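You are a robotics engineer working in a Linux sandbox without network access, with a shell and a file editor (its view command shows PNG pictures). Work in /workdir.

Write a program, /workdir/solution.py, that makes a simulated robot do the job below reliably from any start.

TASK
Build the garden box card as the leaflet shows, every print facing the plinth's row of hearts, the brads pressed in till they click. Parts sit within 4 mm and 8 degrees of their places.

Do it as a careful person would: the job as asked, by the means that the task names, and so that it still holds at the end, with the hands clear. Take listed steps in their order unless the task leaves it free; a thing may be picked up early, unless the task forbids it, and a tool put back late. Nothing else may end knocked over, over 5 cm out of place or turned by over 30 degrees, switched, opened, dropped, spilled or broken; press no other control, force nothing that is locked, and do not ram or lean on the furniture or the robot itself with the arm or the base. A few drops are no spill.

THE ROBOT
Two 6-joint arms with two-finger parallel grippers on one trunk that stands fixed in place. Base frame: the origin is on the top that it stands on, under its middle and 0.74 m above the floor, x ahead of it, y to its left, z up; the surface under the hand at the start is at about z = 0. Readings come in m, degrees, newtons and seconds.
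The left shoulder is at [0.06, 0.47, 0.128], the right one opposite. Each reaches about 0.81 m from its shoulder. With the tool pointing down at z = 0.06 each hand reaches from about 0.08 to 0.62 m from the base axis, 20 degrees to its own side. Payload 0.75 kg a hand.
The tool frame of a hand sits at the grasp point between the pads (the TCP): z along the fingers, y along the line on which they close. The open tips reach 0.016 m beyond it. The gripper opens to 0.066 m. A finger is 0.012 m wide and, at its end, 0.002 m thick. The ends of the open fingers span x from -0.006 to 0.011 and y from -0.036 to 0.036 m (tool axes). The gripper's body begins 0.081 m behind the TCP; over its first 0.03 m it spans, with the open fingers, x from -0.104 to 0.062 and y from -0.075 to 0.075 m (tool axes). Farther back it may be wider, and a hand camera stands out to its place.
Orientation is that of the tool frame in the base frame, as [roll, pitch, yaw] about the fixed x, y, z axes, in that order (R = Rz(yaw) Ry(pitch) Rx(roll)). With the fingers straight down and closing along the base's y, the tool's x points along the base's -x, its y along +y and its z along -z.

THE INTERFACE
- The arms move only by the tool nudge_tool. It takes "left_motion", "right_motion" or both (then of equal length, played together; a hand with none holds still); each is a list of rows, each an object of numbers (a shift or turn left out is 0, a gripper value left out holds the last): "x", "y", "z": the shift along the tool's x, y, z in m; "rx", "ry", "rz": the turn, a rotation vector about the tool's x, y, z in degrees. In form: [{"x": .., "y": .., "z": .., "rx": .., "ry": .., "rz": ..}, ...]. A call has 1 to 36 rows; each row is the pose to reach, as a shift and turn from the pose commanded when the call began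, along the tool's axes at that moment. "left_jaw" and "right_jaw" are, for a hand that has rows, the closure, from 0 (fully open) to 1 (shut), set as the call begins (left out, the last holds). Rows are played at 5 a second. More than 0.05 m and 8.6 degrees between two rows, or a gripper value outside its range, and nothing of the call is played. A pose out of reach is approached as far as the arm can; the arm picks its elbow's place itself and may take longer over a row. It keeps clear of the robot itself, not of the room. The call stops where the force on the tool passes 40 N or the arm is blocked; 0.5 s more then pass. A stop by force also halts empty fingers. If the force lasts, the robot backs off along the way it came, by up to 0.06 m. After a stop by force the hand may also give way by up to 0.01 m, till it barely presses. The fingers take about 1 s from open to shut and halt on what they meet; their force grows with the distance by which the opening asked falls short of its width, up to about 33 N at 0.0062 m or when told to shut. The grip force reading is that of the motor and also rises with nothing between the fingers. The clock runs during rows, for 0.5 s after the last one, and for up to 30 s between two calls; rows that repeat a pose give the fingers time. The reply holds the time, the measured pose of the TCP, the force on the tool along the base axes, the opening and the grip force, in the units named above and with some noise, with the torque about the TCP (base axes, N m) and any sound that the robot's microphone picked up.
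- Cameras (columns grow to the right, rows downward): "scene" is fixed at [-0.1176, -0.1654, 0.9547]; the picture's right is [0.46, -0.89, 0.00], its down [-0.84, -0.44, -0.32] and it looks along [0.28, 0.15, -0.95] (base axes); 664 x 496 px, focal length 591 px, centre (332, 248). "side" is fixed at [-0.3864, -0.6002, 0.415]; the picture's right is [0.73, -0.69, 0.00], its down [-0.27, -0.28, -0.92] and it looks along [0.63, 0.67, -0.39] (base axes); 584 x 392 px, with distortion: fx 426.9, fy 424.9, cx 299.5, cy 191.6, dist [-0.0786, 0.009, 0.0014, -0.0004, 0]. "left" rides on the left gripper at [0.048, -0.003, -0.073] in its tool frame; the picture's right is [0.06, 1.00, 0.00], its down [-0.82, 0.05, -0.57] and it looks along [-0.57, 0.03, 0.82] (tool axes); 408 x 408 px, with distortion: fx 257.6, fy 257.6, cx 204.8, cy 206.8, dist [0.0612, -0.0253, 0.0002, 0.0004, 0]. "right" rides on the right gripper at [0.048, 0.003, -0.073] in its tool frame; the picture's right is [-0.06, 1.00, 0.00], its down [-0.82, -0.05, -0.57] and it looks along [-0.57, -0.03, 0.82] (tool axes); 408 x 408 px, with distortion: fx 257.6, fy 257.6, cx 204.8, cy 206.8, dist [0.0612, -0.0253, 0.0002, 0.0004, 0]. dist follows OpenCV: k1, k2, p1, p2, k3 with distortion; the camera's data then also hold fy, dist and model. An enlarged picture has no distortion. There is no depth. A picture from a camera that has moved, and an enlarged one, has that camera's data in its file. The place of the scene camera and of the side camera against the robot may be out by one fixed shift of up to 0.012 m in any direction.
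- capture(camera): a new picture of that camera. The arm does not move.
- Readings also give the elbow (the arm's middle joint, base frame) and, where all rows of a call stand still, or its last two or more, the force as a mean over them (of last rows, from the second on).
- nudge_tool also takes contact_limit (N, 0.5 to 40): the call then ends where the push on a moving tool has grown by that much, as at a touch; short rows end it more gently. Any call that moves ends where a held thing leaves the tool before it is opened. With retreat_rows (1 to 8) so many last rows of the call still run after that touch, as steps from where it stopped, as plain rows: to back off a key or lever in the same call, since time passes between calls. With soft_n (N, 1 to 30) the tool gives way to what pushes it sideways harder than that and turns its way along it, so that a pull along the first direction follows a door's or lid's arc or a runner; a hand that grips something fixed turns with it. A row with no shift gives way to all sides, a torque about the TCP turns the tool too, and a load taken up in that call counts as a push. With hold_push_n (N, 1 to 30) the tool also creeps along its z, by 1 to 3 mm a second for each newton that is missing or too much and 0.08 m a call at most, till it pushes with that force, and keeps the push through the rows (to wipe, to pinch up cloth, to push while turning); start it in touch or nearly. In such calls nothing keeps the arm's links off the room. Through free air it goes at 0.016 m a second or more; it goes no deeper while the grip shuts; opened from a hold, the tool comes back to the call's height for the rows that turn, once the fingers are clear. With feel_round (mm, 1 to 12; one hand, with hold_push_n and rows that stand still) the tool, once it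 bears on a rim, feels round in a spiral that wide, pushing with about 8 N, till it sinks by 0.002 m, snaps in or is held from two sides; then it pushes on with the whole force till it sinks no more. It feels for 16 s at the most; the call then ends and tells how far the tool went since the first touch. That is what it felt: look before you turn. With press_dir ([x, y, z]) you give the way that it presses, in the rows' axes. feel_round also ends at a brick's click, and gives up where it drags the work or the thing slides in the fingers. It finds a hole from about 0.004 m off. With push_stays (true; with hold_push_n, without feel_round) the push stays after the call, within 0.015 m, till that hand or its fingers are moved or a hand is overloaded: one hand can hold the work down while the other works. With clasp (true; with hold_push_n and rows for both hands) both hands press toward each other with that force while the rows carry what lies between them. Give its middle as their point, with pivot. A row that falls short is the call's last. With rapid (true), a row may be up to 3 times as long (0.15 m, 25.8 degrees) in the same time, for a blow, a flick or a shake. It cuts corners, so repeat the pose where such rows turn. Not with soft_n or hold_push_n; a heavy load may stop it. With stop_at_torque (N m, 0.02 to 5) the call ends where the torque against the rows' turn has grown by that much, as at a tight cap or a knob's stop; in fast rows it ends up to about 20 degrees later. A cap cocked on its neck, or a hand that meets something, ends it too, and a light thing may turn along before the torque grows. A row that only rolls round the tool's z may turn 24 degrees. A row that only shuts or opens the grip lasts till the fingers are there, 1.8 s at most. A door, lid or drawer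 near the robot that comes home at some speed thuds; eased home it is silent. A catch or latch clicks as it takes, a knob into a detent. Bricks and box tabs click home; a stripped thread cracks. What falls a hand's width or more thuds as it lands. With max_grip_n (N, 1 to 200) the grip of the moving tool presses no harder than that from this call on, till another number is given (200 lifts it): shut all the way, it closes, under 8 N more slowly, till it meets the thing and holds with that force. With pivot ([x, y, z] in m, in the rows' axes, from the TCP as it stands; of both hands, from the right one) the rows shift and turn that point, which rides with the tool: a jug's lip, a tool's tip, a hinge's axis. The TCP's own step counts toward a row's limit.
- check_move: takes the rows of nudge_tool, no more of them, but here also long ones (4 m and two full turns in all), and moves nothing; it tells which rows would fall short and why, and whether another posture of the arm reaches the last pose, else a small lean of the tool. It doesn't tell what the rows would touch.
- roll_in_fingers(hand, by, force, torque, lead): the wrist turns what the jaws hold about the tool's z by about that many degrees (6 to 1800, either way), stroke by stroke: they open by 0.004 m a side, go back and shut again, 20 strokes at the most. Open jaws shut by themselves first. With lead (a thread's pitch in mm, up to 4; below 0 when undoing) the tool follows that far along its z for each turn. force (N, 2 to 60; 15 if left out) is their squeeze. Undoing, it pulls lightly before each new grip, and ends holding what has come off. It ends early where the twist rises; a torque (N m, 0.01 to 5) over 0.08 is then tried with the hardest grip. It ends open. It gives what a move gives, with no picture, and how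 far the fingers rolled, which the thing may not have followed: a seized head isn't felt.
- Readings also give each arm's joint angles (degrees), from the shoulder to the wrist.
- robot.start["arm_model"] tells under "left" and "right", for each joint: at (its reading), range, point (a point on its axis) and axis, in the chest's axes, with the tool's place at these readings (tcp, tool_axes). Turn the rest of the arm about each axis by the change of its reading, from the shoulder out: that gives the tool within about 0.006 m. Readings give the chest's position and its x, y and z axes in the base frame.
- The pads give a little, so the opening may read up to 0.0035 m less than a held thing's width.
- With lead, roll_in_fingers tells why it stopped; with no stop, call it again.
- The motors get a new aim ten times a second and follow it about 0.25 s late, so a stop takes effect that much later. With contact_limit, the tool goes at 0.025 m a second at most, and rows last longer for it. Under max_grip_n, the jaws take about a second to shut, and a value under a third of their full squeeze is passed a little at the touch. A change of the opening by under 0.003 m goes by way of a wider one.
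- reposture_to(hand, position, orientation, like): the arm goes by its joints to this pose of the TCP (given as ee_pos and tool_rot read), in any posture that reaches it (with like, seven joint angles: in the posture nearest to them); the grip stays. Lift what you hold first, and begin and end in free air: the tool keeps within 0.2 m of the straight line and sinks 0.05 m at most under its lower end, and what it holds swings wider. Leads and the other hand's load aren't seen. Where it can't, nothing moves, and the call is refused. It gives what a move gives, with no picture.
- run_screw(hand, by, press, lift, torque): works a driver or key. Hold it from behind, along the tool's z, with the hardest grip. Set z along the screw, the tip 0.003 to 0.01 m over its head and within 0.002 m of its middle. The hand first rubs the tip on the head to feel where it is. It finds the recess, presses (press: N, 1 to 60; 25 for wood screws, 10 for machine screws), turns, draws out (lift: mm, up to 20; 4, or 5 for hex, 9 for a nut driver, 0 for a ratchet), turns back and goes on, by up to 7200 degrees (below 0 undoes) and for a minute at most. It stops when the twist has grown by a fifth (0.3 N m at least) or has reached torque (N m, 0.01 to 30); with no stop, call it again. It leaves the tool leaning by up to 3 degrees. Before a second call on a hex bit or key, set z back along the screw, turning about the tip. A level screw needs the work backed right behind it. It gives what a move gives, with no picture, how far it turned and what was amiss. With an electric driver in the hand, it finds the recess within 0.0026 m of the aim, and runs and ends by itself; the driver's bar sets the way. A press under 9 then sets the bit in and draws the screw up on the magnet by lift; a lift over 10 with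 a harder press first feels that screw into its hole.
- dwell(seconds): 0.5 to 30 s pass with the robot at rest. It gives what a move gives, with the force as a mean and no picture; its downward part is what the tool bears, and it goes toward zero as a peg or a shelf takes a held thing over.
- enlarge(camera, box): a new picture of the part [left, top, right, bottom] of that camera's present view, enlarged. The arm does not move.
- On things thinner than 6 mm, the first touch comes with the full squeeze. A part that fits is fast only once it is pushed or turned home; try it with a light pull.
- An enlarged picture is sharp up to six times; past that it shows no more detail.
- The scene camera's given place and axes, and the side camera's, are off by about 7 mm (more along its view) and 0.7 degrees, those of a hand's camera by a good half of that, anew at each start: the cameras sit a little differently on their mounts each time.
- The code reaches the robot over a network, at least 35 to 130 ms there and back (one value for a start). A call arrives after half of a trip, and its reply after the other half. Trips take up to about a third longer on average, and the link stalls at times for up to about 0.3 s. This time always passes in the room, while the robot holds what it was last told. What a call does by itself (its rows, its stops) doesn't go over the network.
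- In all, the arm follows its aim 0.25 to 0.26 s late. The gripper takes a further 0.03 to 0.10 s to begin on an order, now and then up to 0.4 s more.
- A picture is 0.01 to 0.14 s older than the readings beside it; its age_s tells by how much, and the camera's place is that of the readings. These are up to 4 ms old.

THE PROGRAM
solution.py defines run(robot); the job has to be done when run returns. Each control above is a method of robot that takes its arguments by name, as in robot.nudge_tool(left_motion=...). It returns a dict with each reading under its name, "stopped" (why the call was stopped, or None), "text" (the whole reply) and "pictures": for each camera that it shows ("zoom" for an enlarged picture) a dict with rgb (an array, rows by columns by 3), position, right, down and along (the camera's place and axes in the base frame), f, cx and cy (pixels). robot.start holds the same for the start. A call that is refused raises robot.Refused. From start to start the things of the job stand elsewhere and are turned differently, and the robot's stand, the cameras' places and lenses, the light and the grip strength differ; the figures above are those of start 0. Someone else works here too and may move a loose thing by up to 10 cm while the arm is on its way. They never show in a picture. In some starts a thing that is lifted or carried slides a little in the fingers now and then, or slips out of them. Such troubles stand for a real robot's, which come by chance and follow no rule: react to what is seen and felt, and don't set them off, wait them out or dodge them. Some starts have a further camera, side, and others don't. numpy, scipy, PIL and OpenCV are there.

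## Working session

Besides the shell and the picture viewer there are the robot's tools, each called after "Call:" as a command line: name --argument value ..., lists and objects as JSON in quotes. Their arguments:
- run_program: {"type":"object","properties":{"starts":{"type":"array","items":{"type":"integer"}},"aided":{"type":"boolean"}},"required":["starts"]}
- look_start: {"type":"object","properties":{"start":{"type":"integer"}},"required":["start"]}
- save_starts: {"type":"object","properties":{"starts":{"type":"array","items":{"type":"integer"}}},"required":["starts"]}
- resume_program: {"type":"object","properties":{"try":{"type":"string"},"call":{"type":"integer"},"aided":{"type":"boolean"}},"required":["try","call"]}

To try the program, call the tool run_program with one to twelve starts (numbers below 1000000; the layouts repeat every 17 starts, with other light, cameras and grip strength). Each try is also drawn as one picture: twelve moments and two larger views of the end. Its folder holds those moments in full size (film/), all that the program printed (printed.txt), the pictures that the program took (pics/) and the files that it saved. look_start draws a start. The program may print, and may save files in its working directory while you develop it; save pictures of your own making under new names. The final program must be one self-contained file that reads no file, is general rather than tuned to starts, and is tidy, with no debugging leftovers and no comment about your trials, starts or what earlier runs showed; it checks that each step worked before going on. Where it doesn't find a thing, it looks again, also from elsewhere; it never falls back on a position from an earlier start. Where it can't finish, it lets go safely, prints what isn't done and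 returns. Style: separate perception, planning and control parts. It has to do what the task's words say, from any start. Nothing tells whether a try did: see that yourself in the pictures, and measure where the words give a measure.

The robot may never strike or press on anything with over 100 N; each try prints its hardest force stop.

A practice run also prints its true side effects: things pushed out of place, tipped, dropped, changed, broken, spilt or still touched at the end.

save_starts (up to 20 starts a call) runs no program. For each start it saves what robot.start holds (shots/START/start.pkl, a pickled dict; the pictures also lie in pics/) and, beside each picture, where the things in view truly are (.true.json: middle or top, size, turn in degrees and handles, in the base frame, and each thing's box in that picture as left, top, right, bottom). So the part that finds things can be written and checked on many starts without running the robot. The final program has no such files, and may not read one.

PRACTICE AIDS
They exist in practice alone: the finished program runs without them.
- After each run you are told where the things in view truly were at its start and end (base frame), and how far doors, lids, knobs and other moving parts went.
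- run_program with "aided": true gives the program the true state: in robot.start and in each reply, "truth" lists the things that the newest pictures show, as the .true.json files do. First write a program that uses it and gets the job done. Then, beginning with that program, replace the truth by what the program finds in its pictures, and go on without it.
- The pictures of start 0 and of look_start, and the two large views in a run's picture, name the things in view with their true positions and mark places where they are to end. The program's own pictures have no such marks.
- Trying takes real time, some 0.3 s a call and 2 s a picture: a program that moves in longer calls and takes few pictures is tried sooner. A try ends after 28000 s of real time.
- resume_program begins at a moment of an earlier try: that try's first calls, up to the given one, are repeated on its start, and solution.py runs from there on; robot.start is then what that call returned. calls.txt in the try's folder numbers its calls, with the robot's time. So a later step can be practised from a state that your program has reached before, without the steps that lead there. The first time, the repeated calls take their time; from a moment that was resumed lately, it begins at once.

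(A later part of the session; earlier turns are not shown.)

```bash
cd /workdir; cat src/d_world.py src/f3_brads.py
```

```text
class Hand:
    """What is known of one arm: its joint errors, where its tool and camera are, and its opening."""

    PLAY = spread(0.25, 0.08)      # what the joint errors do not explain; it changes as the arm travels

    def __init__(self, belief, start, side):
        self.side, self.sign = side, 1 if side == "left" else -1
        self.kinematics = Kinematics(start, side)
        self.joints = Joints(belief, self.kinematics)
        self.tool = Frame(belief, side + " hand", self.joints, np.eye(4), self.PLAY)
        self.mount = inv(self.reported_pose(start)) @ camera_pose(start["pictures"][side])
        self.camera = Frame(belief, side, self.tool, self.mount, spread((2.5, 3, 4.5), 0.3))
        self.fingertips = Frame(belief, side + " fingertips", self.tool, np.eye(4), spread(0.2, 0.1))
        self.gap = MAX_GAP
        self.read(start)

    def reported_pose(self, reply):
        axes = Rotation.from_euler("xyz", reply[self.side + "_tool_rot"], degrees=True).as_matrix()
        return rigid(axes, reply[self.side + "_ee_pos"])

    def read(self, reply):
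        self.gap = reply[self.side + "_finger_gap"]
        self.note(self.reported_pose(reply), np.radians(reply[self.side + "_joint angles"])[Kinematics.MOVING])

    def note(self, reported_pose, angles):
        angles = self.kinematics.refine(reported_pose, angles, 0.8)
        if self.joints.reading is not None:
            keep = np.exp(-max(0.0, norm(angles - self.joints.reading) - 1 * DEG) / (25 * DEG))
            self.tool.value = twist_pose(pose_twist(self.tool.value) * keep)
            self.tool.belief.forget(self.tool, self.PLAY, keep)
        self.joints.reading = angles

    @property
    def angles(self):
        return self.joints.reading

    @property
    def empty(self):
        return self.gap < 0.5 * MM

    def pose(self, angles=None):
        angles = self.angles if angles is None else angles
        return self.kinematics.forward(angles + self.joints.value)[0] @ self.tool.value

    def hulls(self):
        """Convex pieces of the hand and the arm in the base frame, the two fingers first."""
        pose, _, joints = self.kinematics.forward(self.angles + self.joints.value)
        cube = block(*[(-0.028, 0.028)] * 3)
        return [apply(pose, piece) for piece in hand_hulls(self.gap)] \
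            + [np.r_[joints[a] + cube, joints[b] + cube] for a, b in ((1, 2), (2, 4))]


def camera_pose(data):
    return rigid(Rotation.from_matrix(np.c_[data["right"], data["down"], data["along"]]).as_matrix(), data["position"])


class World:
    """The robot's picture of the table. Poses start from a rough idea of the bench and are then seen."""

    SLID = spread((1, 1, 0), (0, 0, 0.5))                   # a board that may have been touched
    MOVED = spread((35, 35, 0), (0, 0, 4))                  # a board that has to be looked for
    STANDING = spread((0.4, 0.2, 0.2), (1.2, 0.2, 0.3))     # a card in a slot

    def __init__(self, start):
        self.belief = belief = Belief()
        self.matcher = Matcher(belief)
        self.hands = {side: Hand(belief, start, side) for side in ("left", "right")}
        self.fixed_cameras = {name: Frame(belief, name, None, camera_pose(data), spread(7, 0.7))
                              for name, data in start["pictures"].items() if name not in self.hands}
        level = spread((0, 0, 0.3), (0.05, 0.05, 0))
        self.plinth = Frame(belief, "plinth", None, flat(0.2, 0.03, BOARD_TOP, -90 * DEG), self.MOVED + level)
        self.racks, self.cards = {}, {}
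        for side, y in (("left", 0.27), ("right", -0.25)):
            rack = Frame(belief, side + " rack", None, flat(0.145, y, BOARD_TOP, -90 * DEG), self.MOVED * 0.6 + level)
            self.racks[side] = rack
            for name, pose in RACK_SEATS[side].items():
                self.cards[name] = Frame(belief, name, rack, pose, self.STANDING, CARDS[name])
        self.roof = Frame(belief, "roof", self.racks["right"], ROOF_ON_RACK, spread((1, 1, 0.3), (0.2, 0.2, 0.5)),
                          roof_shape())
        self.easel = Frame(belief, "easel", None, flat(0.33, 0.03, 0, -90 * DEG), spread((35, 18, 0), (0, 0, 3.5)),
                           Shape(rectangle(0, 75, 420, 150)))
        self.leaflet = Frame(belief, "leaflet", self.easel, turn(x=60 * DEG) @ shift(y=0.149), spread(2, 0.8),
                             leaflet_shape())
        self.brads = [Frame(belief, "brad %d" % number, None, np.eye(4), spread(0, 0)) for number in (1, 2, 3)]
        self.spots = []          # where loose brads seem to lie
        self.clicks = 0          # how many have been heard
        self.update_slots()

    def listen(self, reply):
        self.clicks += any(word in reply["text"].partition("heard")[2] for word in ("snap", "click"))
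        return reply

    def load(self, parent):
        """The things that stand on a board or are held by a tool."""
        return [f for f in self.belief.frames if getattr(f, "parent", None) is parent
                and f.shape is not None and f.shape.outline is not None]

    def with_load(self, frame):
        return [frame] + [thing for part in self.load(frame) for thing in self.with_load(part)]

    def update_slots(self):
        self.plinth.shape = plinth_shape([thing.name for thing in self.load(self.plinth)])
        for side, rack in self.racks.items():
            rack.shape = rack_shape(side, [thing.name for thing in self.load(rack)])

    def attach(self, thing, parent, pose, sigma):
        thing.attach(parent, pose, sigma)
        self.update_slots()

    def holder(self, thing):
        return next((hand for hand in self.hands.values() if thing.parent is hand.tool), None)

    @staticmethod
    def swing(thing):
        """Small things are turned more easily than large ones."""
        return max(1.0, 0.06 / np.ptp(thing.shape.corners(), axis=0).max())

    def play(self, thing):
        """How far a touch may move a thing: in the fingers, or on what bears it."""
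        if self.holder(thing):
            return in_plane(thing.value[1, :3], 1, 1.5 * self.swing(thing))
        return in_plane(thing.pose()[2, :3], 1, 0.5 * self.swing(thing))

    def allow_move(self, thing, factor):
        """Widens the spread of a thing that does not show where it was; in the fingers it slides, swings and tips."""
        if self.holder(thing):
            sigma = spread((0.5, 0, 0.8), (0.25, 1.1 * self.swing(thing), 0.1))
            self.belief.loosen(thing, sigma * factor, inv(thing.value) @ shift(z=TIP))
        else:
            self.belief.loosen(thing, self.play(thing) * factor)

    def touched(self, *things):
        for thing in things:
            self.belief.loosen(thing, self.play(thing))

    def pinched(self, thing, hand, grip):
        """Notes that the fingers have centred a thing between them; `grip` is their planned pose on it."""
        closing = grip[:3, 1]
        slip = pose_twist(grip @ inv(hand.pose()) @ thing.pose())
        slip = np.r_[slip[:3] - closing * (slip[:3] @ closing), closing * (slip[3:] @ closing)]
        self.attach(thing, hand.tool, inv(grip) @ twist_pose(slip), spread(0.2, 0.45))
        self.belief.loosen(thing, self.play(thing) * np.repeat((1.5, 0.7), 3))

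    @property
    def boards(self):
        return self.plinth, *self.racks.values()

    @staticmethod
    def over(board, places, margin=0.0):
        return (abs(apply(inv(board.pose()), places)[..., :2]) < board.shape.outline.max(0) + margin).all(-1)

    def level_at(self, places):
        """The height of the table or of the board at each place."""
        return np.max([board.pose()[2, 3] * self.over(board, places) for board in self.boards], axis=0)

    def confirm(self, picture, things, needed=0.6, least=20, hidden=True):
        """Fits the things to the picture and keeps the result if enough of their edges are there.

        Returns the share of matched edge points, or zero with the belief left as it was.
        """
        before = self.belief.snapshot()
        offsets = [hand.joints.value.copy() for hand in self.hands.values()]
        results = self.matcher.match(picture, things, self.hands.values() if hidden else [])
        count = sum(points for points, _ in results)
        share = sum(points * share for points, share in results) / max(count, 1)
        if count < least or share < needed:
            self.belief.restore(before)
            return 0.0
        for hand, offset in zip(self.hands.values(), offsets):
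            self.belief.loosen(hand.joints, np.full(6, 0.05 * norm(hand.joints.value - offset)))
        return share

    def track(self, picture, frame, factors=(0, 3, 12)):
        """Confirms a frame with its load, allowing for a larger move at each further attempt."""
        before = best = self.belief.snapshot()
        best_share = 0.0
        for factor in factors:
            self.allow_move(frame, factor)
            share = self.confirm(picture, self.with_load(frame), max(0.65 if factor else 0.5, best_share + 0.08))
            if share:
                best_share, best = share, self.belief.snapshot()
            self.belief.restore(before)
            if best_share > (0.72 if self.holder(frame) else 0.6):
                break
        self.belief.restore(best)
        return best_share > 0

    def track_sway(self, picture):
        """Measures anew how far the side walls lean in their slots, and how far the roof has gone with them."""
        sways = {name: (PLINTH_SEATS[name], 3, 2 * DEG) for name in WALLS} | {"roof": (ROOF_ON_WALLS, 0, 4 * MM)}
        for thing in self.load(self.plinth):
            if thing.name in sways:
                home, axis, sigma = sways[thing.name]
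                before, free = self.belief.snapshot(), np.arange(6) == axis
                thing.value = home @ twist_pose(pose_twist(inv(home) @ thing.value) * ~free)
                self.belief.loosen(thing, sigma * free)
                if not self.confirm(picture, self.with_load(thing), 0.7):
                    self.belief.restore(before)
                    if thing is self.roof:
                        self.track_ends(picture)

    def track_ends(self, picture):
        """Finds out whether each end of the roof is down on its wall, or rides on top of the tab."""
        best_share, best = 0.78, self.belief.snapshot()
        for left, right in itertools.product((0, 8 * MM), repeat=2):
            with self.belief.tentatively():
                pose = raised(ROOF_ON_WALLS, (left + right) / 2) @ turn(y=(left - right) / np.ptp(ROOF_SLOTS))
                self.roof.attach(self.plinth, pose, spread((4, 1, 0.5), (0.5, 0.3, 0.7)))
                share = self.confirm(picture, self.with_load(self.roof), best_share, 80)
                if share:
                    best_share, best = share, self.belief.snapshot()
        self.belief.restore(best)

    def search(self, picture, frame, yaws):
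        """Looks for a board in a wide picture, turned by any of the given angles."""
        things, before = self.with_load(frame), self.belief.snapshot()
        best_share, best = 0.0, before
        for pose in self.matcher.sweep(picture, frame, things, self.hands.values(), yaws)[:4]:
            frame.value = pose
            share = self.confirm(picture, things, 0.62, 80)
            if share > best_share:
                best_share, best = share, self.belief.snapshot()
            self.belief.restore(before)
            if share > 0.85:
                break
        self.belief.restore(best)
        return best_share > 0

    def note_spots(self, spots):
        self.spots = spots + [old for old in self.spots if all(norm(old - new) > 20 * MM for new in spots)]

    def adopt_brad(self, brad, sighting, scores):
        """Gives a brad the pose that explains its sightings best, if its edges are there."""
        pose = sighting.poses[scores.argmax()]
        brad.shape = brad_shape()
        brad.attach(None, pose, in_plane(pose[2, :3], 2, 6) + spread(0.4, 1))
        if self.confirm(sighting.picture, [brad], 0.7):
            self.spots = [spot for spot in self.spots if norm(spot[:2] - brad.pose()[:2, 3]) > 18 * MM]
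            return True
        brad.shape = None
        return False

    def lose(self, part):
        """Forgets how a part lies, but for the spot under its last known place."""
        place = part.pose()[:3, 3]
        self.attach(part, None, at_height(part.pose(), -1), spread(0, 0))
        if part in self.brads:
            self.spots.insert(0, np.r_[place[:2], self.level_at(place) + 11 * MM])
            part.shape = None

    def lay_flat(self, part):
        """If a fallen part seems to lie level on the table or a board, takes that to be exactly so."""
        pose, points = part.pose(), apply(part.pose(), part.shape.rows[:, :3])
        middle = apply(pose, part.shape.corners().mean(0))
        height = self.level_at(middle) + np.ptp(part.shape.heights) / 2
        if abs(points[:, 2] - height).max() < 3.5 * MM:
            levelling = turn(*np.cross(pose[:3, 2], UP) * np.sign(pose[2, 2]))
            self.attach(part, None, shift(*middle[:2], height) @ levelling @ shift(*-middle) @ pose,
                        spread((0.7, 0.7, 0.3), (0.3, 0.3, 1)))

    def turn_over(self, part):
        self.attach(part, None, part.pose() @ shift(z=part.shape.heights.sum()) @ turn(y=np.pi), spread(0.7, 1))
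def roof_grip(planner, missed):
    """Which way round the roof is taken (0 or pi), and the tool's pose on it for holding it by its long edges."""
    world = planner.world
    roof, goal = world.roof, world.plinth.pose() @ ROOF_ON_WALLS
    goals = [goal, raised(goal, 0.04)] \
        + [raised(goal, 0.02) @ shift(x=6 * MM * sign) @ turn(y=4.5 * DEG * sign) for sign in (1, -1)]
    obstacles = Obstacles(world, planner.hand, MAX_GAP, world.with_load(roof), alone=True)
    swings = (0,) if roof.parent is world.plinth else (0, np.pi)
    options = [((tilt / 30) ** 2 + (10.5 - depth) + abs(along) / 4,
                (swing, shift(along * MM, 0, -depth * MM) @ at_tips(tool_axes(yaw, tilt * DEG))))
               for swing, yaw, tilt, depth, along in itertools.product(
                   swings, (0, np.pi), range(-30, 41, 5), (10.5, 6.5, 3.5), (0, 20, -20, 40, -40))]

    def further(option):
        source, grip = roof.pose() @ turn(z=option[0]), option[1]
        postures = planner.postures([pose @ grip for pose in [source, raised(source, 0.04)] + goals])
        if min((obstacles.clearance(angles, 5 * MM) for angles in postures), default=0) < 3 * MM:
            return np.inf
        return planner.mean_strain(postures) + 2 * misses(source @ grip, missed)

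    best = cheapest(options, further, 0)[1]
    if best is None:
        raise Unreachable("no grip on the roof suits both its place and its seat")
    return best


def wall_tabs(world):
    """Where the tabs on top of the two walls are, in the plinth's frame."""
    return np.array([apply(world.cards[name].value, (0, 114 * MM, 0)) for name in WALLS])


def over_walls(world, end, height, other_height, aside=0.0):
    """The roof's pose with the slot at one end over its wall's tab, and its ends at these heights above home."""
    tabs = wall_tabs(world)
    span = tabs[1] - tabs[0]
    axes = turn(z=np.arctan2(span[1], span[0])) @ turn(y=(other_height - height) / (2 * ROOF_SLOTS[end, 0]))
    place = shift(tabs[end, 0] + aside, tabs[end, 1], height) @ ROOF_ON_WALLS
    return world.plinth.pose() @ place @ axes @ shift(*-ROOF_SLOTS[end])


def brad_grip(angle):
    """The tool's pose in a brad's frame, leaning from its axis by `angle` degrees about the closing line.

    The fingertips stay above the head's underside, and above the table however the brad rests.
    """
    beyond, height = (np.interp(abs(angle), (0, 30, 45, 60, 90, 135, 180), values) * MM
                      for values in ((0, 1.5, 2, 2.5, 4.5, 2, 0), (1.8, 3.9, 4.8, 5.5, 4, 4.5, 7)))
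    return shift(-np.sign(angle) * beyond, 0, height) @ at_tips(tool_axes(0, angle * DEG))


class BradPlan:
    """Which arm takes a loose brad, with what grip, and where it brings it.

    `seat` is the brad's pose in the roof. If no grip suits both the way it rests and one of the
    holes, `seat` is None, and the brad is first set down at `rest`, where it is easier to take.
    Tool poses like those that have `missed` before are shunned.
    """

    OPEN, RELEASED = 31 * MM, 25 * MM
    STEEPEST = 55        # degrees between hand and brad with which it can still be put into the roof

    def __init__(self, planners, brad, holes, missed):
        self.world, self.holes, self.missed, self.seats = planners[0].world, holes, missed, {}
        self.obstacles = {planner: Obstacles(self.world, planner.hand, self.OPEN, [brad], alone=True)
                          for planner in planners}
        self.seat = self.rest = None
        pick = self.direct(brad.pose())[1]
        if pick:
            self.seat = self.best_seat(*pick[:2])[1]
        else:
            pick, self.rest = self.indirect(brad.pose())
        if pick:
            planner, self.grip, self.source = pick[0], brad_grip(pick[1]), pick[2]
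        else:
            self.source = brad.pose()
            planner, self.grip, self.rest = self.out_of_corner(self.source)
        self.side = planner.hand.side

    def cost(self, planner, angle, pose):
        return self.tool_cost(planner, pose @ brad_grip(angle))

    def tool_cost(self, planner, tool):
        """How awkward it is to come down to this tool pose."""
        postures = planner.postures([tool, raised(tool, 0.035)])
        room = min((self.obstacles[planner].clearance(angles, 6 * MM) for angles in postures), default=0) / MM
        if room < 1.5:
            return np.inf
        return planner.mean_strain(postures) + max(0, 7 - room) / 2 + max(0, 4 - room) + 4 * misses(tool, self.missed)

    @staticmethod
    def turned(pose):
        """The brad's pose, turned about its axis so that its y is level, with its lean in degrees."""
        axis = pose[:3, 2]
        yaws = np.arange(24) * 15 * DEG if abs(axis[2]) > 0.95 else np.arctan2(axis[1], axis[0]) + np.array([0, np.pi])
        for yaw in yaws:
            lean = np.arctan2(axis[0] * np.cos(yaw) + axis[1] * np.sin(yaw), axis[2])
            yield flat(*pose[:3, 3], yaw) @ turn(y=lean), 5 * round(lean / DEG / 5)

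    def picks(self, pose):
        """The ways of taking a brad, as (planner, grip angle, the brad's pose for that grip) with a cost."""
        return [((tilt / 40) ** 2, (planner, (tilt - lean + 180) % 360 - 180, source)) for planner, (source, lean), tilt
                in itertools.product(self.obstacles, self.turned(pose), (-45, -35, -20, -10, 0, 10, 20, 35, 45))]

    def best_seat(self, planner, angle):
        if (planner, angle) not in self.seats:
            seats = [(0, flat(x, 0, 0, spin * DEG)) for x in self.holes for spin in range(0, 360, 20)]
            self.seats[planner, angle] = cheapest(
                seats, lambda seat: self.cost(planner, angle, self.world.roof.pose() @ seat))
        return self.seats[planner, angle]

    def direct(self, pose):
        def further(pick):
            cost = self.cost(*pick)
            return cost if cost == np.inf else cost + self.best_seat(*pick[:2])[0]

        return cheapest([(cost + (pick[1] / 35) ** 2, pick) for cost, pick in self.picks(pose)
                         if self.holes and abs(pick[1]) <= self.STEEPEST], further)

    def indirect(self, pose):
        rated = sorted(((cost + self.cost(*pick), pick) for cost, pick in self.picks(pose)), key=lambda pair: -pair[0])
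        picks = {pick[:2]: (cost, pick) for cost, pick in rated if cost < np.inf}.values()
        options = []
        for (x, y, level), (penalty, lean), yaw, (cost, pick) in itertools.product(
                self.free_places(), ((0, 0), (0.5, 44), (0.5, -44), (3, 90), (3, -90), (4, 100), (4, -100)),
                np.arange(12) * 30 * DEG, picks):
            tilt = (pick[1] + lean + 180) % 360 - 180
            if abs(tilt) <= 46:
                way = norm(pose[:2, 3] - (x, y))
                options.append((cost + penalty + (tilt / 40) ** 2 + 2 * way, (pick, (x, y, level, lean * DEG, yaw))))

        def further(option):
            pick, rest = option[0], brad_at_rest(*option[1])
            cost = self.cost(*pick[:2], rest)
            onward = cost < np.inf and self.holes and abs(rest[2, 2]) < 0.95
            return cost + min(self.direct(rest)[0] / 2, 4) if onward else cost

        best = cheapest(options, further)[1]
        return (best[0], brad_at_rest(*best[1])) if best else (None, None)

    def out_of_corner(self, pose):
        """An arm and a grip from any side on a brad that is hard to get at, and where to set it down as it lay."""
        middle = apply(pose, 4.5 * MM * UP)
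        ground = shift(*middle[:2], self.world.level_at(middle))
        tips, picks = block((-5 * MM, 5 * MM), (-self.OPEN / 2, self.OPEN / 2), [0]), []
        for yaw, tilt, roll in itertools.product(range(0, 360, 10), range(-45, 46, 15), range(-30, 31, 10)):
            aim = shift(*middle) @ tool_axes(yaw * DEG, tilt * DEG) @ turn(x=roll * DEG)
            beyond = min((apply(inv(ground) @ aim, tips)[:, 2].min() - 0.5 * MM) / -aim[2, 2], 5 * MM)
            cost = (tilt / 40) ** 2 + (5 - beyond / MM) / 2
            if beyond > 0:
                picks += [(cost, (planner, at_tips(aim @ shift(z=beyond)))) for planner in self.obstacles]
        pick = cheapest(picks, lambda pick: self.tool_cost(*pick))[1]
        moves = [(2 * norm(middle[:2] - (x, y)), flat(x, y, level, yaw * DEG) @ inv(ground))
                 for x, y, level in self.free_places() for yaw in range(0, 360, 30) if pick]
        move = cheapest(moves, lambda move: self.tool_cost(pick[0], move @ pick[1]))[1]
        if move is None:
            raise Unreachable("a brad lies where it cannot be taken")
        return pick[0], inv(pose) @ pick[1], move @ pose

    def free_places(self):
        """Level places away from the plinth that have room for a brad, as x, y and height."""
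        world = self.world
        around = 24 * MM * np.array([(1, 1, 0), (1, -1, 0), (-1, 1, 0), (-1, -1, 0)])
        for place in block(np.arange(0.05, 0.36, 0.05), np.arange(-0.36, 0.3, 0.045), [0]):
            levels = [world.level_at(corner) for corner in place + around]
            props = abs(apply(inv(world.racks["right"].pose() @ ROOF_ON_RACK), place)[:2]) < (0.07, 0.05)
            if np.ptp(levels) < 2 * MM and norm(place[:2] - WORK_PLACE[:2, 3]) > WORK_RADIUS + 0.02 \
                    and not props.all() and all(norm(place[:2] - spot[:2]) > 0.045 for spot in world.spots):
                yield place[0], place[1], levels[0]
```

```bash
cd /workdir; cat dev.py; cat src/e_kin.py; cat rep.py why.py | head -80; tail -30 runs/038_start124/calls.txt | cut -c1-300
```

```text
import pickle, time, traceback, os, copy
def fname(f): return getattr(f, 'name', None) or 'joints ' + str(f.rows.start)
def dump_state(B):
    W = B.world
    return dict(frames=[(fname(f), fname(f.parent) if getattr(f, 'parent', None) else None, f.value.copy()) for f in W.belief.frames],
                cov=W.belief.covariance.copy(), hands={s: (h.joints.reading.copy(), h.gap) for s, h in W.hands.items()},
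                arms={s: (a.aim, a.slack.state.copy(), a.slack.covariance.copy()) for s, a in B.arms.items()},
                plans={c.name: p._asdict() for c, p in B.plans.items() if isinstance(p, tuple)},
                brads=[b.shape is not None for b in W.brads], spots=list(W.spots))
def load_state(B, S):
    W = B.world; by = {fname(f): f for f in W.belief.frames}; n = len(W.belief.covariance); idx = []; src = []
    for k, (name, parent, value) in enumerate(S['frames']):
        if name not in by: continue
        f = by[name]; f.value = value.copy(); idx += list(range(f.rows.start, f.rows.stop)); src += list(range(6 * k, 6 * k + 6))
        if hasattr(f, 'parent'): f.parent = by[parent] if parent else None
    W.belief.covariance[np.ix_(idx, idx)] = S['cov'][np.ix_(src, src)]
    for s, h in W.hands.items(): h.joints.reading, h.gap = S['hands'][s]
    for s, a in B.arms.items(): a.aim, a.slack.state, a.slack.covariance = S['arms'][s]
    for name, d in S['plans'].items():
        if 'early' in d: B.plans[by[name]] = CardPlan(**d)
    for b, has in zip(W.brads, S.get('brads') or []): b.shape = brad_shape() if has else None
    W.spots = list(S.get('spots', []))
    W.update_slots()
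def overlay(M, pic, things, hands, scale=1.5, gamma=.75):
    e = Edges(pic, things, *M.surroundings(pic, hands)); im = cv2.resize(((pic.rgb[..., ::-1] / 255.) ** gamma * 255).astype(np.uint8), None, fx=scale, fy=scale, interpolation=cv2.INTER_CUBIC)
    if len(e.pixels) == 0: return im
    pl, st = pic.edges_across(e.pixels, e.normals, e.dark, 7); hit = ((abs(pl) < 1.3) & (st > .4)).any(1)
    for p, h in zip(e.pixels, hit): cv2.circle(im, tuple(np.round(((p + .5) * scale - .5) * 8).astype(int).tolist()), 6, (0, 255, 0) if h else (0, 0, 255), -1, cv2.LINE_AA, 3)
    return im
def tw(t): return '[' + ' '.join('%.1f' % v for v in np.asarray(t) / np.repeat((MM, DEG), 3)) + ']'
def mm(t): return '[' + ' '.join('%.1f' % (v / MM) for v in np.ravel(t)) + ']'
class Dev: B = None; calls = 0; t = 0.; last = None; truth = {}; out = None; n = 0; quiet = False; step = ''
def say(*a):
    if Dev.out is None: Dev.out = open('log.txt', 'w')
    print('%4d' % Dev.calls, *a, file=Dev.out, flush=True)
class Proxy:
    def __init__(s, r, start=None): s.r = r; s.start = start or r.start; s.Refused = r.Refused
    def __getattr__(s, k):
        def call(**kw):
            rep = getattr(s.r, k)(**kw); Dev.calls += 1; Dev.t = rep.get('time_s', Dev.t)
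            if 'left_force' in rep: Dev.last = rep
            if rep.get('truth'): Dev.truth = rep['truth']
            if rep.get('stopped'): say('STOPPED', rep['stopped'])
            for l in rep['text'].split('\n'):
                if 'out of reach' in l or 'short' in l: say('SHORT', l[:250])
            for l in rep['text'].split('\n'):
                if any(w in l for w in ('sound', 'heard', 'click', 'thud')): say('SOUND', l[:200])
            if Dev.calls < 12: say(k, rep['text'][:600].replace('\n', ' | ')) if k == 'enlarge' and Dev.n == 0 else None
            return rep
        return call
_confirm = World.confirm; _match = Matcher.match; _search = World.search
def match(s, *a):
    Dev.res = _match(s, *a); return Dev.res
Matcher.match = match
def confirm(s, picture, things, needed=0.6, least=20, hidden=True):
    S = dump_state(Dev.B); f = things[0]; c0 = picture.camera.pose(); p0 = f.pose(); v0 = f.value.copy(); t = time.time()
    r = _confirm(s, picture, things, needed, least, hidden); Dev.n += 1
    rel = pose_twist(inv(inv(c0) @ p0) @ inv(picture.camera.pose()) @ f.pose())
    say('  see', Dev.n, picture.camera.name, '->', f.name, 'OK' if r else 'FAIL', ' '.join('%s%d:%.2f' % (t_.name[:3], n, sh) for t_, (n, sh) in zip(things, Dev.res) if n), 'rel', tw(rel), 'own', tw(pose_twist(inv(v0) @ f.value)), '%.1fs' % (time.time() - t))
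    if not Dev.quiet:
        cv2.imwrite('o%03d.jpg' % Dev.n, overlay(s.matcher, picture, things, s.hands.values() if hidden else []), [cv2.IMWRITE_JPEG_QUALITY, 88])
        pickle.dump(dict(S=S, rgb=cv2.imencode('.png', picture.rgb)[1], f=picture.focal, c=picture.centre + .5, cam=picture.camera.name, things=[t_.name for t_ in things]), open('s%03d.pkl' % Dev.n, 'wb'))
    return r
World.confirm = confirm
_settle = Arm.settle
def settle(s, goal, tolerance, points=((0, 0, TIP),), axes=np.eye(3), tries=8):
    c = Dev.calls; e0 = s.misfit(goal, points, axes); _settle(s, goal, tolerance, points, axes, tries)
    say('  settle', s.side, Dev.calls - c, mm(e0), '->', mm(s.misfit(goal, points, axes)))
Arm.settle = settle
_move = Arm.move
def move(s, poses, step=0.01, **o):
    _move(s, poses, step, **o)
    if o.get('touching'): say('  touch', s.side, 'err', mm(s.misfit(poses[-1], ((0, 0, TIP),), np.eye(3))), 'F', Dev.last[s.side + '_force'], 'gap', Dev.last[s.side + '_finger_gap'])
Arm.move = move
_gap = Arm.set_gap
def set_gap(s, gap, *a, **o):
    g = _gap(s, gap, *a, **o); say('  gap', s.side, mm(gap), mm(g), Dev.last[s.side + '_gripper_force']); return g
Arm.set_gap = set_gap
_se = Builder.offset
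def offset(s, part, *a):
    e = _se(s, part, *a); say('  offset', part.name, tw(e)); return e
Builder.offset = offset
_rh = Builder.roof_heights
def roof_heights(s):
    h = _rh(s); W = s.world
    say('  roof', mm(apply(inv(W.plinth.pose() @ ROOF_ON_WALLS) @ W.roof.pose(), ROOF_SLOTS) - ROOF_SLOTS), 'tabs', mm([apply(W.cards[n].value, (0, .114, 0))[:2] for n in WALLS] - ROOF_SLOTS[:, :2])); return h
Builder.roof_heights = roof_heights
_bp = BradPlan.__init__
def bp(P, *a):
    t = time.time(); _bp(P, *a)
    say('  bradplan', P.side, 'grip', P.grip[:3, 2].round(2), P.grip[:3, 1].round(2), 'at', mm(P.source[:3, 3]), 'axis', P.source[:3, 2].round(2), 'hole %d spin %d' % (P.seat[0, 3] / MM, heading(P.seat) / DEG) if P.seat is not None else 'REST ' + mm(P.rest[:3, 3]) + str(P.rest[:3, 2].round(2)), '%.1fs' % (time.time() - t))
BradPlan.__init__ = bp
_sb = sight_brad
def sight_brad(world, picture, spot):
    S = _sb(world, picture, spot); best = {}
    if S:
        for k in np.argsort(-S.scores): best.setdefault(round(S.ATTITUDES[k][0] / DEG), (round(S.ATTITUDES[k][1] / DEG), round(float(S.scores[k]), 3)))
    say('  sight', picture.camera.name, mm(spot), best); cv2.imwrite('b%03d.png' % Dev.calls, picture.rgb[..., ::-1]); return S
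_ns = World.note_spots
def note_spots(s, spots):
    _ns(s, spots); say('  spots', *map(mm, spots), 'all', len(s.spots))
World.note_spots = note_spots
_lf = Builder.look_for
def look_for(s, thing):
    say('LOST', thing.name); _lf(s, thing)
Builder.look_for = look_for
def gs(grip): return mm(apply(grip, (.003, 0, TIP))) + ' z' + str(grip[:3, 2].round(2)) + ' y' + str(grip[:3, 1].round(1))
_cp = card_plan
def card_plan(planner, card):
    t = time.time(); s = _cp(planner, card); say('  plan', card.name, planner.hand.side, gs(s.grip), 'early', s.early, '%.1fs' % (time.time() - t)); return s
_fp = fallen_pinch
def fallen_pinch(planners, card, missed):
    say('  fallen', card.name, mm(card.pose()[:3, 3]), 'up', card.pose()[:3, 1].round(2), 'normal', card.pose()[:3, 2].round(2), [(t['centre'], t['yaw'], t.get('tilt')) for t in Dev.truth if card.name.split()[0] in t['name']], mm(apply(card.pose(), card.shape.corners().mean(0))))
    t = time.time(); side, p = _fp(planners, card, missed); say('  pinch', side, gs(p.grip), mm(p.width), bool(p.plan), '%.1fs' % (time.time() - t)); return side, p
_ho = HandOver.__init__
def ho(s, *a):
    t = time.time(); _ho(s, *a); say('  handover to', s.taker.hand.side, gs(s.pinch.grip), bool(s.pinch.plan), np.degrees(s.posture).round(), '%.1fs' % (time.time() - t))
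HandOver.__init__ = ho
_sp = shows_print
def shows_print(*a):
    r = _sp(*a); say('  print', r); return r
_bo = Builder.back_off
def back_off(s, arm, slipped):
    say('BACKOFF', arm.side, slipped, [p.name for p in s.world.load(arm.hand.tool)]); _bo(s, arm, slipped)
Builder.back_off = back_off
def status(B):
    W = B.world; P = W.plinth.pose()
    say('  state plinth', mm(P[:3, 3]), np.degrees(heading(P)).round(1), *['%s %s %s' % (k, np.degrees(h.joints.value).round(1), tw(pose_twist(h.tool.value))) for k, h in W.hands.items()])
    for t in Dev.truth:
        if t['name'] == 'slotted plinth': say('  truth plinth', t['centre'], t['yaw'])
def run(robot):
    start = None
    if RESUME:
        start = pickle.load(open(RESUME[0] + '/start.pkl', 'rb')); S = pickle.load(open(RESUME[0] + '/' + RESUME[1], 'rb')); Dev.calls = S['calls']
    R = Proxy(robot, start); pickle.dump({k: v for k, v in R.start.items()}, open('start.pkl', 'wb'))
    Dev.B = B = Builder(R); steps = list(STEPS(B) if STEPS else B.steps()); first = 0
    if RESUME: load_state(B, S); first = [n for n, _ in steps].index(S['next'] if len(RESUME) < 3 else RESUME[2])
    t0 = time.time(); done = []
    for index, (name, step) in list(enumerate(steps))[first:]:
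        S = dump_state(B); S.update(calls=Dev.calls, next=name); pickle.dump(S, open('ck_%s.pkl' % name.replace(' ', '_'), 'wb'))
        say('==', name, 'sim', round(Dev.t), 'real', round(time.time() - t0)); Dev.step = name
        try: step(); status(B)
        except Exception as e:
            say(traceback.format_exc()); print('FAILED', name, repr(e)); B.let_go(); break
    S = dump_state(B); S.update(calls=Dev.calls, next=''); pickle.dump(S, open('ck_end.pkl', 'wb'))
    print('end', Dev.calls, round(Dev.t), round(time.time() - t0))
RESUME = None; STEPS = None
_follow = Arm.follow
def follow(s, path, gap=None, hold=1, touching=False, **o):
    q0 = s.hand.angles.copy(); st = s.slack.state.copy(); a0 = s.aim; _follow(s, path, gap, hold, touching, **o)
    with open('joints.pkl', 'ab') as f: pickle.dump(dict(call=Dev.calls, side=s.side, q0=q0, path=np.array(path), a0=a0, aim=s.aim, q=s.hand.angles.copy(), state=st, hold=hold, touching=touching, gap=gap), f)
Arm.follow = follow
# ======================================================================================
# Planning
# ======================================================================================

WORK_PLACE = flat(0.185, 0.06, BOARD_TOP, -90 * DEG)      # where both arms reach every slot of the plinth
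WORK_RADIUS = 0.135                                       # nearer to it, the built card bars the way to a brad


class Kinematics:
    """One arm: base turn, shoulder, elbow and a wrist of three joints."""

    MOVING = [0, 1, 3, 4, 5, 6]      # of the seven joints in the readings

    def __init__(self, start, side):
        model = start["arm_model"][side]
        chest = np.array(start["chest position"]) * UP
        self.home = np.radians(model["at"])[self.MOVING]
        self.limits = np.radians(model["range"])[self.MOVING]
        self.points = np.array(model["point"])[self.MOVING] + chest
        self.axes = unit(np.array(model["axis"])[self.MOVING])
        self.tool = rigid(Rotation.from_matrix(np.transpose(model["tool_axes"])).as_matrix(), model["tcp"] + chest)

    def forward(self, angles):
        """The tool's pose, and the direction of each joint's axis with a point on it."""
        pose, axes, points = np.eye(4), np.empty((6, 3)), np.empty((6, 3))
        for k, (axis, point, angle) in enumerate(zip(self.axes, self.points, angles - self.home)):
            axes[k], points[k] = pose[:3, :3] @ axis, pose[:3, :3] @ point + pose[:3, 3]
            swing = rotation(axis * angle)
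            pose = pose @ rigid(swing, point - swing @ point)
        return pose @ self.tool, axes, points

    def refine(self, goal, angles, trust=1e-3):
        """One least-squares step toward the goal; `trust` weighs staying at the given angles."""
        pose, axes, points = self.forward(angles)
        slopes = np.c_[8 * np.cross(axes, pose[:3, 3] - points), axes].T
        error = np.r_[8 * (goal[:3, 3] - pose[:3, 3]), rotation_vector(goal[:3, :3] @ pose[:3, :3].T)]
        return angles + np.linalg.solve(slopes.T @ slopes + trust ** 2 * np.eye(6), slopes.T @ error)

    def inverse(self, goal, near):
        """Joint angles for a tool pose, elbow up and with the wrist flipped as in `near`."""
        axes, (shoulder, elbow, wrist) = self.axes, self.points[[1, 2, 4]]
        motion = goal @ inv(self.tool)
        target, upper, fore = apply(motion, wrist) - shoulder, elbow - shoulder, wrist - elbow
        cosine = (target @ target - upper @ upper - fore @ fore) / (2 * norm(upper) * norm(fore))
        if abs(cosine) > 0.97:
            raise Unreachable("out of reach")
        change = np.zeros(6)
        change[0] = angle_about(axes[0], wrist - shoulder, target)
        change[2] = np.arccos(cosine) - angle_about(axes[2], upper, fore)
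        swing = rotation(axes[0] * change[0])
        change[1] = angle_about(axes[1], upper + rotation(axes[2] * change[2]) @ fore, swing.T @ target)
        rest = (swing @ rotation(axes[1] * (change[1] + change[2]))).T @ motion[:3, :3]
        pointing, options = rest @ axes[5], []
        for flip in (1, -1):
            change[4] = flip * np.arccos(np.clip(axes[3] @ pointing, -1, 1)) - angle_about(axes[4], axes[3], axes[5])
            pitch = rotation(axes[4] * change[4])
            change[3] = angle_about(axes[3], pitch @ axes[5], pointing)
            change[5] = angle_about(axes[5], axes[4], (rotation(axes[3] * change[3]) @ pitch).T @ rest @ axes[4])
            options.append(wrap(self.home + change))
        return self.refine(goal, min(options, key=lambda angles: abs(angles[3] - near[3])))
import sys,os,pickle
os.system('python3 build.py /tmp/r%d.py dev.py'%os.getpid());exec(compile(open('/tmp/r%d.py'%os.getpid()).read(),'/tmp/r%d.py'%os.getpid(),'exec'))
from sheet import sheet
Dev.quiet=True;Dev.out=sys.stdout
class R0:
    Refused=Exception
    def __init__(s,run): s.start=pickle.load(open(f'runs/{run}/start.pkl','rb'))
def load(run,n,B=None,state=True):
    D=pickle.load(open(f'runs/{run}/s{n:03d}.pkl','rb'));B=B or Builder(R0(run));Dev.B=B
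    if state: load_state(B,D['S'])
    by={fname(f):f for f in B.world.belief.frames}
    p=Picture(dict(rgb=cv2.imdecode(D['rgb'],1),f=D['f'],cx=D['c'][0],cy=D['c'][1]),by[D['cam']])
    return B,B.world,p,[by[t] for t in D['things'] if t in by],D
exec(open('rep.py').read())
def why(o,q):
    pose,links=o.links(o.hand,q);P=np.r_[apply(pose,o.points),links];out=abs(P@o.turns+o.shifts)-o.halves;D=norm(np.maximum(out,0),axis=2)+np.minimum(out.max(2),0);D[:,-7:]-=.04
    r=[]
    for b in np.argsort(D.min(1))[:3]:
        p=D[b].argmin(); r.append(f'box {b} {(o.halves[b,0]*2e3).round()} d {D[b,p]*1e3:.1f} at {P[p].round(3)} tool {(apply(inv(pose),P[p])*1e3).round()}')
    return '\n   '.join(r)
676 1042.4 s nudge_tool
677 1042.5 s enlarge
678 1046.1 s nudge_tool
679 1046.9 s reposture_to
680 1048.5 s nudge_tool
681 1049.5 s nudge_tool
682 1052.7 s nudge_tool
683 1052.8 s enlarge
684 1056.5 s nudge_tool
685 1057.3 s reposture_to
686 1058.9 s nudge_tool
687 1059.9 s nudge_tool
688 1063.2 s nudge_tool
689 1063.3 s enlarge
690 1067.0 s nudge_tool
691 1067.8 s reposture_to
692 1069.6 s nudge_tool
693 1070.5 s nudge_tool
694 1073.8 s nudge_tool
695 1073.9 s enlarge
696 1077.5 s nudge_tool
697 1078.9 s nudge_tool
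698 1080.7 s nudge_tool
699 1081.7 s nudge_tool
700 1082.4 s reposture_to
701 1083.8 s nudge_tool
702 1085.4 s nudge_tool
703 1086.3 s nudge_tool
704 1087.5 s nudge_tool
705 1090.8 s nudge_tool
```

```bash
cd /workdir; grep -n -E "SHORT|STOPPED|BACKOFF|bradplan|== brad" runs/034_start90/log.txt | cut -c1-330 | tail -40; grep -h SHORT runs/0[2-3]*/log.txt | cut -c6-330 | sed 's/[0-9]\+/N/g' | sort | uniq -c | sort -rn | head
```

```text
519: 559 == brad 1 sim 889 real 1787
523: 564   bradplan right grip [ 0. -0. -1.] [ 0. -1.  0.] at [197.4 -116.7 7.9] axis [0. 0. 1.] hole 45 spin 0 0.7s
559: 596 == brad 2 sim 955 real 1903
565: 603   bradplan right grip [-0.17 -0.   -0.98] [ 0. -1.  0.] at [299.9 -194.5 7.8] axis [ 0.01 -0.01  1.  ] hole 0 spin -19 1.2s
603: 636 == brad 3 sim 1031 real 2046
604: 638 STOPPED stopped in row 19 (right hand): the arm was blocked (arm near the robot's body); the commanded pose is now the measured one
605: 638 BACKOFF right False []
611: 647   bradplan right grip [ 0.57 -0.   -0.82] [ 0. -1.  0.] at [195.4 -428.8 7.3] axis [-0.   -0.01  1.  ] hole -45 spin 119 0.8s
612: 648 SHORT right hand out of reach, approached as far as the arm can: row 15 (row 15: the arm would meet the robot's body; short by 0.009 m and 0.0 degrees)
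613: 648 BACKOFF right False []
619: 657   bradplan right grip [ 0.57 -0.   -0.82] [ 0. -1.  0.] at [195.5 -428.7 7.3] axis [-0.   -0.01  1.  ] hole -45 spin 119 1.2s
620: 659 SHORT right hand out of reach, approached as far as the arm can: row 3 (row 3: the arm would meet the robot's body; short by 0.004 m and 0.0 degrees)
621: 659 BACKOFF right False []
627: 668   bradplan right grip [ 0.57 -0.   -0.82] [ 0. -1.  0.] at [195.7 -428.6 7.4] axis [-0.01 -0.01  1.  ] hole -45 spin 119 1.6s
628: 669 SHORT right hand out of reach, approached as far as the arm can: row 15 (row 15: the arm would meet the robot's body; short by 0.009 m and 0.0 degrees)
629: 669 BACKOFF right False []
635: 678   bradplan right grip [ 0.34 -0.   -0.94] [ 0. -1.  0.] at [195.6 -428.8 7.5] axis [ 0. -0.  1.] hole -45 spin 140 1.5s
      3 SHORT right hand out of reach, approached as far as the arm can: row N (row N: the arm would meet the robot's body; short by N.N m and N.N degrees)
```

```bash
cd /workdir; cat body.py; cat body_probe1.py | head -50; ls runs/038_start131/pics | tail -135 | tr '\n' ' '; cat runs/038_start131/printed.txt
```

```text
def up(G,z): return tf([0,0,z])@G
def run(robot):
    try: main(robot)
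    finally: pickle.dump(dict(log=LOG,start={k:v for k,v in robot.start.items() if k!='pictures'},cal={h:(a.dq,a.X,a.X0) for h,a in H.items()}),open('log.pkl','wb'))
H={}
def eye(a,e,t,box,tag,**kw):
    p,R=look(np.array(e,float),t);a.line(rigid(R.as_matrix(),p),jaw=0.);return a.pic(box,tag,**kw)
def main(robot):
    truth=list(robot.start['truth']);T=lambda n:[t for t in truth if t['name']==n][0]
    t=T('slotted plinth');O=tf(np.array(t['centre'])*[1,1,0],t['yaw']);SG={'left':1,'right':-1}
    park={h:rigid(ori(-70*SG[h],-15).as_matrix(),[.22,.22*SG[h],.25]) for h in SG}
    for h in SG: H[h]=Hand(robot,h);H[h].sync(park[h])
    for h in ('right','left'):
        H[h].calibrate(O);H[h].line([rigid(ori(-70*SG[h],-15).as_matrix(),[.2,.05*SG[h],.2]),park[h]])
    a,o=H['left'],H['right']
    if abs(t['yaw']+171)<3:
        for name,top,gx in(('dotted side wall',118,0),('hill strip',50,33),('meadow strip',30,33),('hello banner',20,30)):
            t=T(name);P=tf([t['centre'][0],t['centre'][1],.018],t['yaw'])
            g=rigid(np.diag([-1,1,-1.]),[gx/1e3,0,top/1e3-.011])@tf([0,0,-.016]);G=P@g
            a.line([rigid(G[:3,:3],[G[0,3],G[1,3]-.04,.2]),up(G,.035)],jaw=1-.016/.066);a.settle(up(G,.025),tol=(1e-3,)*3,tries=3)
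            a.pic([44,0,364,320],'pre '+name,part=P)
            a.line(G,step=.005);a.settle(G,tol=(.7e-3,)*3,tries=4);a.grip(0,6);G=a.pose();g=inv(P)@G;print(name,'gap',a.r['left_finger_gap'])
            a.line(up(G,.025),step=.004,learn=False);a.line([tf([0,-.04,.05])@G,tf([0,-.14,.06])@G])
            for yaw in(-20,-200):
                W=tf([.19,.1,.12 if top<60 else .09],yaw if yaw>-100 else -100);a.line(W@g)
                W=tf([.19,.1,.12 if top<60 else .09],yaw if yaw>-100 else -170);a.line(W@g)
                eye(o,[.16,-.14,.25],W[:3,3]+[0,0,top/2e3],[114,114,294,294],'show '+name,part=a.pose()@inv(g),holder=a.pose())
                if top<60: break
            a.line([tf([0,-.14,.06])@G,tf([0,-.04,.05])@G,up(G,.02)]);a.settle(up(G,.016),tries=6);a.line(G,step=.002,learn=False);print('back',(a.err(G,[(0,0,0)]).T*1e3).round(1))
            a.grip(.012);a.line(up(G,.03),step=.005);a.line(rigid(G[:3,:3],[G[0,3],G[1,3]-.06,.2]))
        for gap in(0,):
            for yaw in(-60,-90,-120,-150,-180,-30,0):
                a.line(rigid(ori(yaw).as_matrix(),[.2,.13,.12]),jaw=1-gap/.066)
                eye(o,[.18,-.15,.26],[.2,.13,.17],[84,84,324,324],'gripper %d'%yaw,holder=a.pose())
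        a.line(rigid(ori(-70).as_matrix(),[.2,.2,.22]))
    t=T('roof strip');c=np.array(t['centre'])
    for d,yaw,pitch in(((0,0,.1),90,0),((0,.06,.07),90,0),((0,-.03,.07),90,0),((.09,0,.13),60,0),((-.05,0,.08),120,0)):
        o.line([rigid(o.pose()[:3,:3],[o.pose()[0,3],o.pose()[1,3],.19]),rigid(ori(yaw,pitch).as_matrix(),c+d)],jaw=0.);o.pic([44,0,364,320],'roof')
    o.line(up(o.pose(),.08))
    sc=robot.start['pictures']['scene'];K,C=KT(sc);im=sc['rgb'].astype(float)
    m=((im[...,0]>1.45*im[...,1])&(im[...,2]>1.15*im[...,1])&(im[...,0]>im[...,2]*1.1)&(im[...,0]>110)).astype(np.uint8)
    n,_,st,ce=cv2.connectedComponentsWithStats(m)
    for s_,c in zip(st[1:],ce[1:]):
        d=C[:3,:3]@inv(K)@[c[0]+.5,c[1]+.5,1];p=C[:3,3]+d*(.012-C[2,3])/d[2]
        if s_[4]<45 or s_[4]>200 or p[0]>.35 or abs(p[1]+.15)>.3 or (p[1]<-.13 and .17<p[0]<.3 and p[1]>-.38): continue
        print('brad',p.round(3),s_[4])
        if np.hypot(*p[:2])<.13: continue
        try:
            for yaw,pitch in((90,0),(30,0)):
                R=ori(yaw,pitch).as_matrix();G=rigid(R,p-R[:,2]*.075)
                o.line([rigid(o.pose()[:3,:3],[o.pose()[0,3],o.pose()[1,3],.19]),up(G,.1),G],jaw=0.);o.pic([134,60,274,200],'brad')
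            o.line(up(G,.1))
        except Unreachable as e: print(e)
# name: top of the grip above the shoulder line, grip x, tilt
GR={'sky panel':(106,-30,15),'tree cut-out':(89,0,20),'cloud cut-out':(91,0,20),'sun cut-out':(99,0,20),'hill strip':(46,-42,30),'pink flower cut-out':(58,0,20),'orange flower cut-out':(64,0,20),'butterfly cut-out':(66,0,20),'red flower cut-out':(55,0,20),'meadow strip':(31,-44,20),'hello banner':(21,-25,15),'dotted side wall':(116,0,0)}
SEQ=[('sky panel',0,55,0),('tree cut-out',-44,33,0),('cloud cut-out',0,33,0),('sun cut-out',44,33,0),('hill strip',0,11,0),('pink flower cut-out',-51,-11,0),('orange flower cut-out',-17,-11,0),('butterfly cut-out',17,-11,0),('red flower cut-out',51,-11,0),('meadow strip',0,-33,0),('hello banner',0,-55,0),('dotted side wall',-74,0,90)]
def up(G,z): return tf([0,0,z])@G
def run(robot):
    try: main(robot)
    finally: pickle.dump(dict(log=LOG,start={k:v for k,v in robot.start.items() if k!='pictures'},cal={h:(a.dq,a.X,a.X0) for h,a in H.items()}),open('log.pkl','wb'))
H={}
def refit(a,O,tag,coarse=False):
    c=a.pic([74,0,334,260],tag)
    try:
        T,n,e=locate(c,c['T'],O,coarse);D=c['T']@inv(T)@O;print('  plinth',n,round(e,2),((D[:3,3]-O[:3,3])*1e3).round(1),np.degrees(logr(O[:3,:3].T@D[:3,:3])).round(1))
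        if e<.3 and n>60: O=tf(D[:3,3]*[1,1,0],np.degrees(np.arctan2(D[1,0],D[0,0])))
    except Exception as ex: print(ex)
    return O
def main(robot):
    truth=list(robot.start['truth']);t=[t for t in truth if t['name']=='slotted plinth'][0];O=tf(np.array(t['centre'])*[1,1,0],t['yaw'])
    for h in('left','right'): H[h]=Hand(robot,h);H[h].sync()
    SG={'left':1,'right':-1}
    park={h:rigid(ori(-70*SG[h],-15).as_matrix(),[.22,.25*SG[h],.27]) for h in H}
    for h in H: H[h].line([up(H[h].pose(),.02),park[h]])
    for h in ('right','left'):
        H[h].calibrate(O)
        if h=='right': H[h].line([rigid(ori(70,-15).as_matrix(),[.2,-.05,.2]),park[h]])
    a=H['left'];N=tf([.185,.035,0],-90);turn=(-90-t['yaw']+180)%360-180
    side=min((1,-1),key=lambda s:abs(np.degrees(a.k.ik(O@rigid(np.diag([s,-s,-1.]),[0,0,.05]),a.q)[5])+turn/2))
    g=rigid(np.diag([side,-side,-1.]),[0,-.011,.018+.016])
    a.line([rigid(ori(-70).as_matrix(),O[:3,3]+[0,0,.1]),up(O@g,.03)],jaw=1-.042/.066);a.line(up(O@g,.004),step=.005);a.settle(up(O@g,.002))
    a.pic([74,0,334,260],'plinth above')
    a.line(up(O@g,-.003),step=.0015,learn=False);print('down',(a.err(O@g,[(0,0,0)]).T*1e3).round(1),a.r['left_force'])
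    a.send([a.qc]*6,jaw=1.);print('gap',a.r['left_finger_gap'],(a.err(O@g,[(0,0,0)]).T*1e3).round(1));a.pic([74,0,334,260],'plinth grip')
    g=inv(O)@a.pose()
    a.line([tf(O[:3,3]+(N[:3,3]-O[:3,3])*f,t['yaw']+turn*f)@g for f in(.34,.67,1)],step=.005,learn=False,hold=2);print('moved',a.r['left_finger_gap'],a.r['left_force'],(a.err(N@g,[(0,0,0)]).T*1e3).round(1))
    O=a.pose()@inv(g);O=tf(O[:3,3]*[1,1,0],np.degrees(np.arctan2(O[1,0],O[0,0])))
    a.grip(.0416,8);print('released',a.r['left_finger_gap'],a.r['left_gripper_force']);a.line(up(a.pose(),.008),step=.002);refit(a,O,'lifted');a.line(up(a.pose(),.02));a.line([rigid(ori(-70).as_matrix(),O[:3,3]+[0,0,.1]),rigid(ori(-80,-15).as_matrix(),O[:3,3]+[0,.03,.14])],jaw=1.)
    O=refit(a,O,'plinth moved',True);a.line(park['left'])
    for name,x,y,yaw in SEQ:
        t=[t for t in truth if t['name']==name][0];truth.remove(t)
        h='left' if t['centre'][1]>0 else 'right';a=H[h];o=H['right' if h=='left' else 'left'];sg=SG[h]
        P=tf([t['centre'][0],t['centre'][1],.018],t['yaw']);S=O@tf([x/1e3,y/1e3,.018],yaw)
        side=-sg;top,gx,tilt=GR[name]
        g0=g=rigid(np.diag([side,-side,-1.]),[gx/1e3,0,top/1e3-.013])@rigid(rot([0,-np.radians(tilt),0]))@tf([0,0,-.016])
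        print('==',name,a.r['time_s'])
        G=P@g;a.line([rigid(G[:3,:3],[G[0,3],G[1,3],.25]),up(G,.035)],jaw=1-.014/.066);a.settle(up(G,.025),tol=(1e-3,)*3)
        a.pic([74,0,334,260],'pre '+name,part=P)
        a.line(G,step=.005);a.settle(G,tol=(.7e-3,)*3,tries=5);a.grip(0,6);print('  gap',a.r[h+'_finger_gap'],a.r[h+'_gripper_force'],(a.err(G,[(0,0,0)]).T*1e3).round(1))
        g=g0.copy();g[[0,2],3]=(inv(P)@a.pose())[[0,2],3]
        a.pic([104,0,304,200],'grip '+name,part=P)
        a.line(up(a.pose(),.02),step=.004,learn=False);a.line(up(G,.13))
        W=tf([.2,.09*sg,.15],-60 if h=='left' else -120)
177_zoom.png 180_zoom.json 180_zoom.png 183_zoom.json 183_zoom.png 193_zoom.json 193_zoom.png 197_zoom.json 197_zoom.png 198_zoom.json 198_zoom.png 204_zoom.json 204_zoom.png 208_zoom.json 208_zoom.png 210_zoom.json 210_zoom.png 214_zoom.json 214_zoom.png 222_zoom.json 222_zoom.png 227_zoom.json 227_zoom.png 228_zoom.json 228_zoom.png 235_zoom.json 235_zoom.png 239_zoom.json 239_zoom.png 242_zoom.json 242_zoom.png 245_zoom.json 245_zoom.png 257_zoom.json 257_zoom.png 261_zoom.json 261_zoom.png 262_zoom.json 262_zoom.png 271_zoom.json 271_zoom.png 276_zoom.json 276_zoom.png 279_zoom.json 279_zoom.png 283_zoom.json 283_zoom.png 292_zoom.json 292_zoom.png 300_zoom.json 300_zoom.png 301_zoom.json 301_zoom.png 303_zoom.json 303_zoom.png 306_zoom.json 306_zoom.png 309_zoom.json 309_zoom.png 311_zoom.json 311_zoom.png 313_zoom.json 313_zoom.png 315_zoom.json 315_zoom.png 319_zoom.json 319_zoom.png 321_zoom.json 321_zoom.png 325_zoom.json 325_zoom.png 327_zoom.json 327_zoom.png 331_zoom.json 331_zoom.png 333_zoom.json 333_zoom.png 335_zoom.json 335_zoom.png 337_zoom.json 337_zoom.png 341_zoom.json 341_zoom.png 343_zoom.json 343_zoom.png 346_zoom.json 346_zoom.png 348_zoom.json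 348_zoom.png 352_zoom.json 352_zoom.png 354_zoom.json 354_zoom.png 356_zoom.json 356_zoom.png 358_zoom.json 358_zoom.png 362_zoom.json 362_zoom.png 364_zoom.json 364_zoom.png 367_zoom.json 367_zoom.png 370_zoom.json 370_zoom.png 374_zoom.json 374_zoom.png 376_zoom.json 376_zoom.png 378_zoom.json 378_zoom.png 380_zoom.json 380_zoom.png 384_zoom.json 384_zoom.png 386_zoom.json 386_zoom.png 389_zoom.json 389_zoom.png 392_zoom.json 392_zoom.png 396_zoom.json 396_zoom.png 398_zoom.json 398_zoom.png 400_zoom.json 400_zoom.png 402_zoom.json 402_zoom.png 405_zoom.json 405_zoom.png 408_zoom.json 408_zoom.png 411_zoom.json 411_zoom.png Stopped: the orange flower cannot be found
Not done: orange flower, butterfly, red flower, meadow, banner, left wall, right wall, roof, brad 1, brad 2, brad 3, checking the card
```

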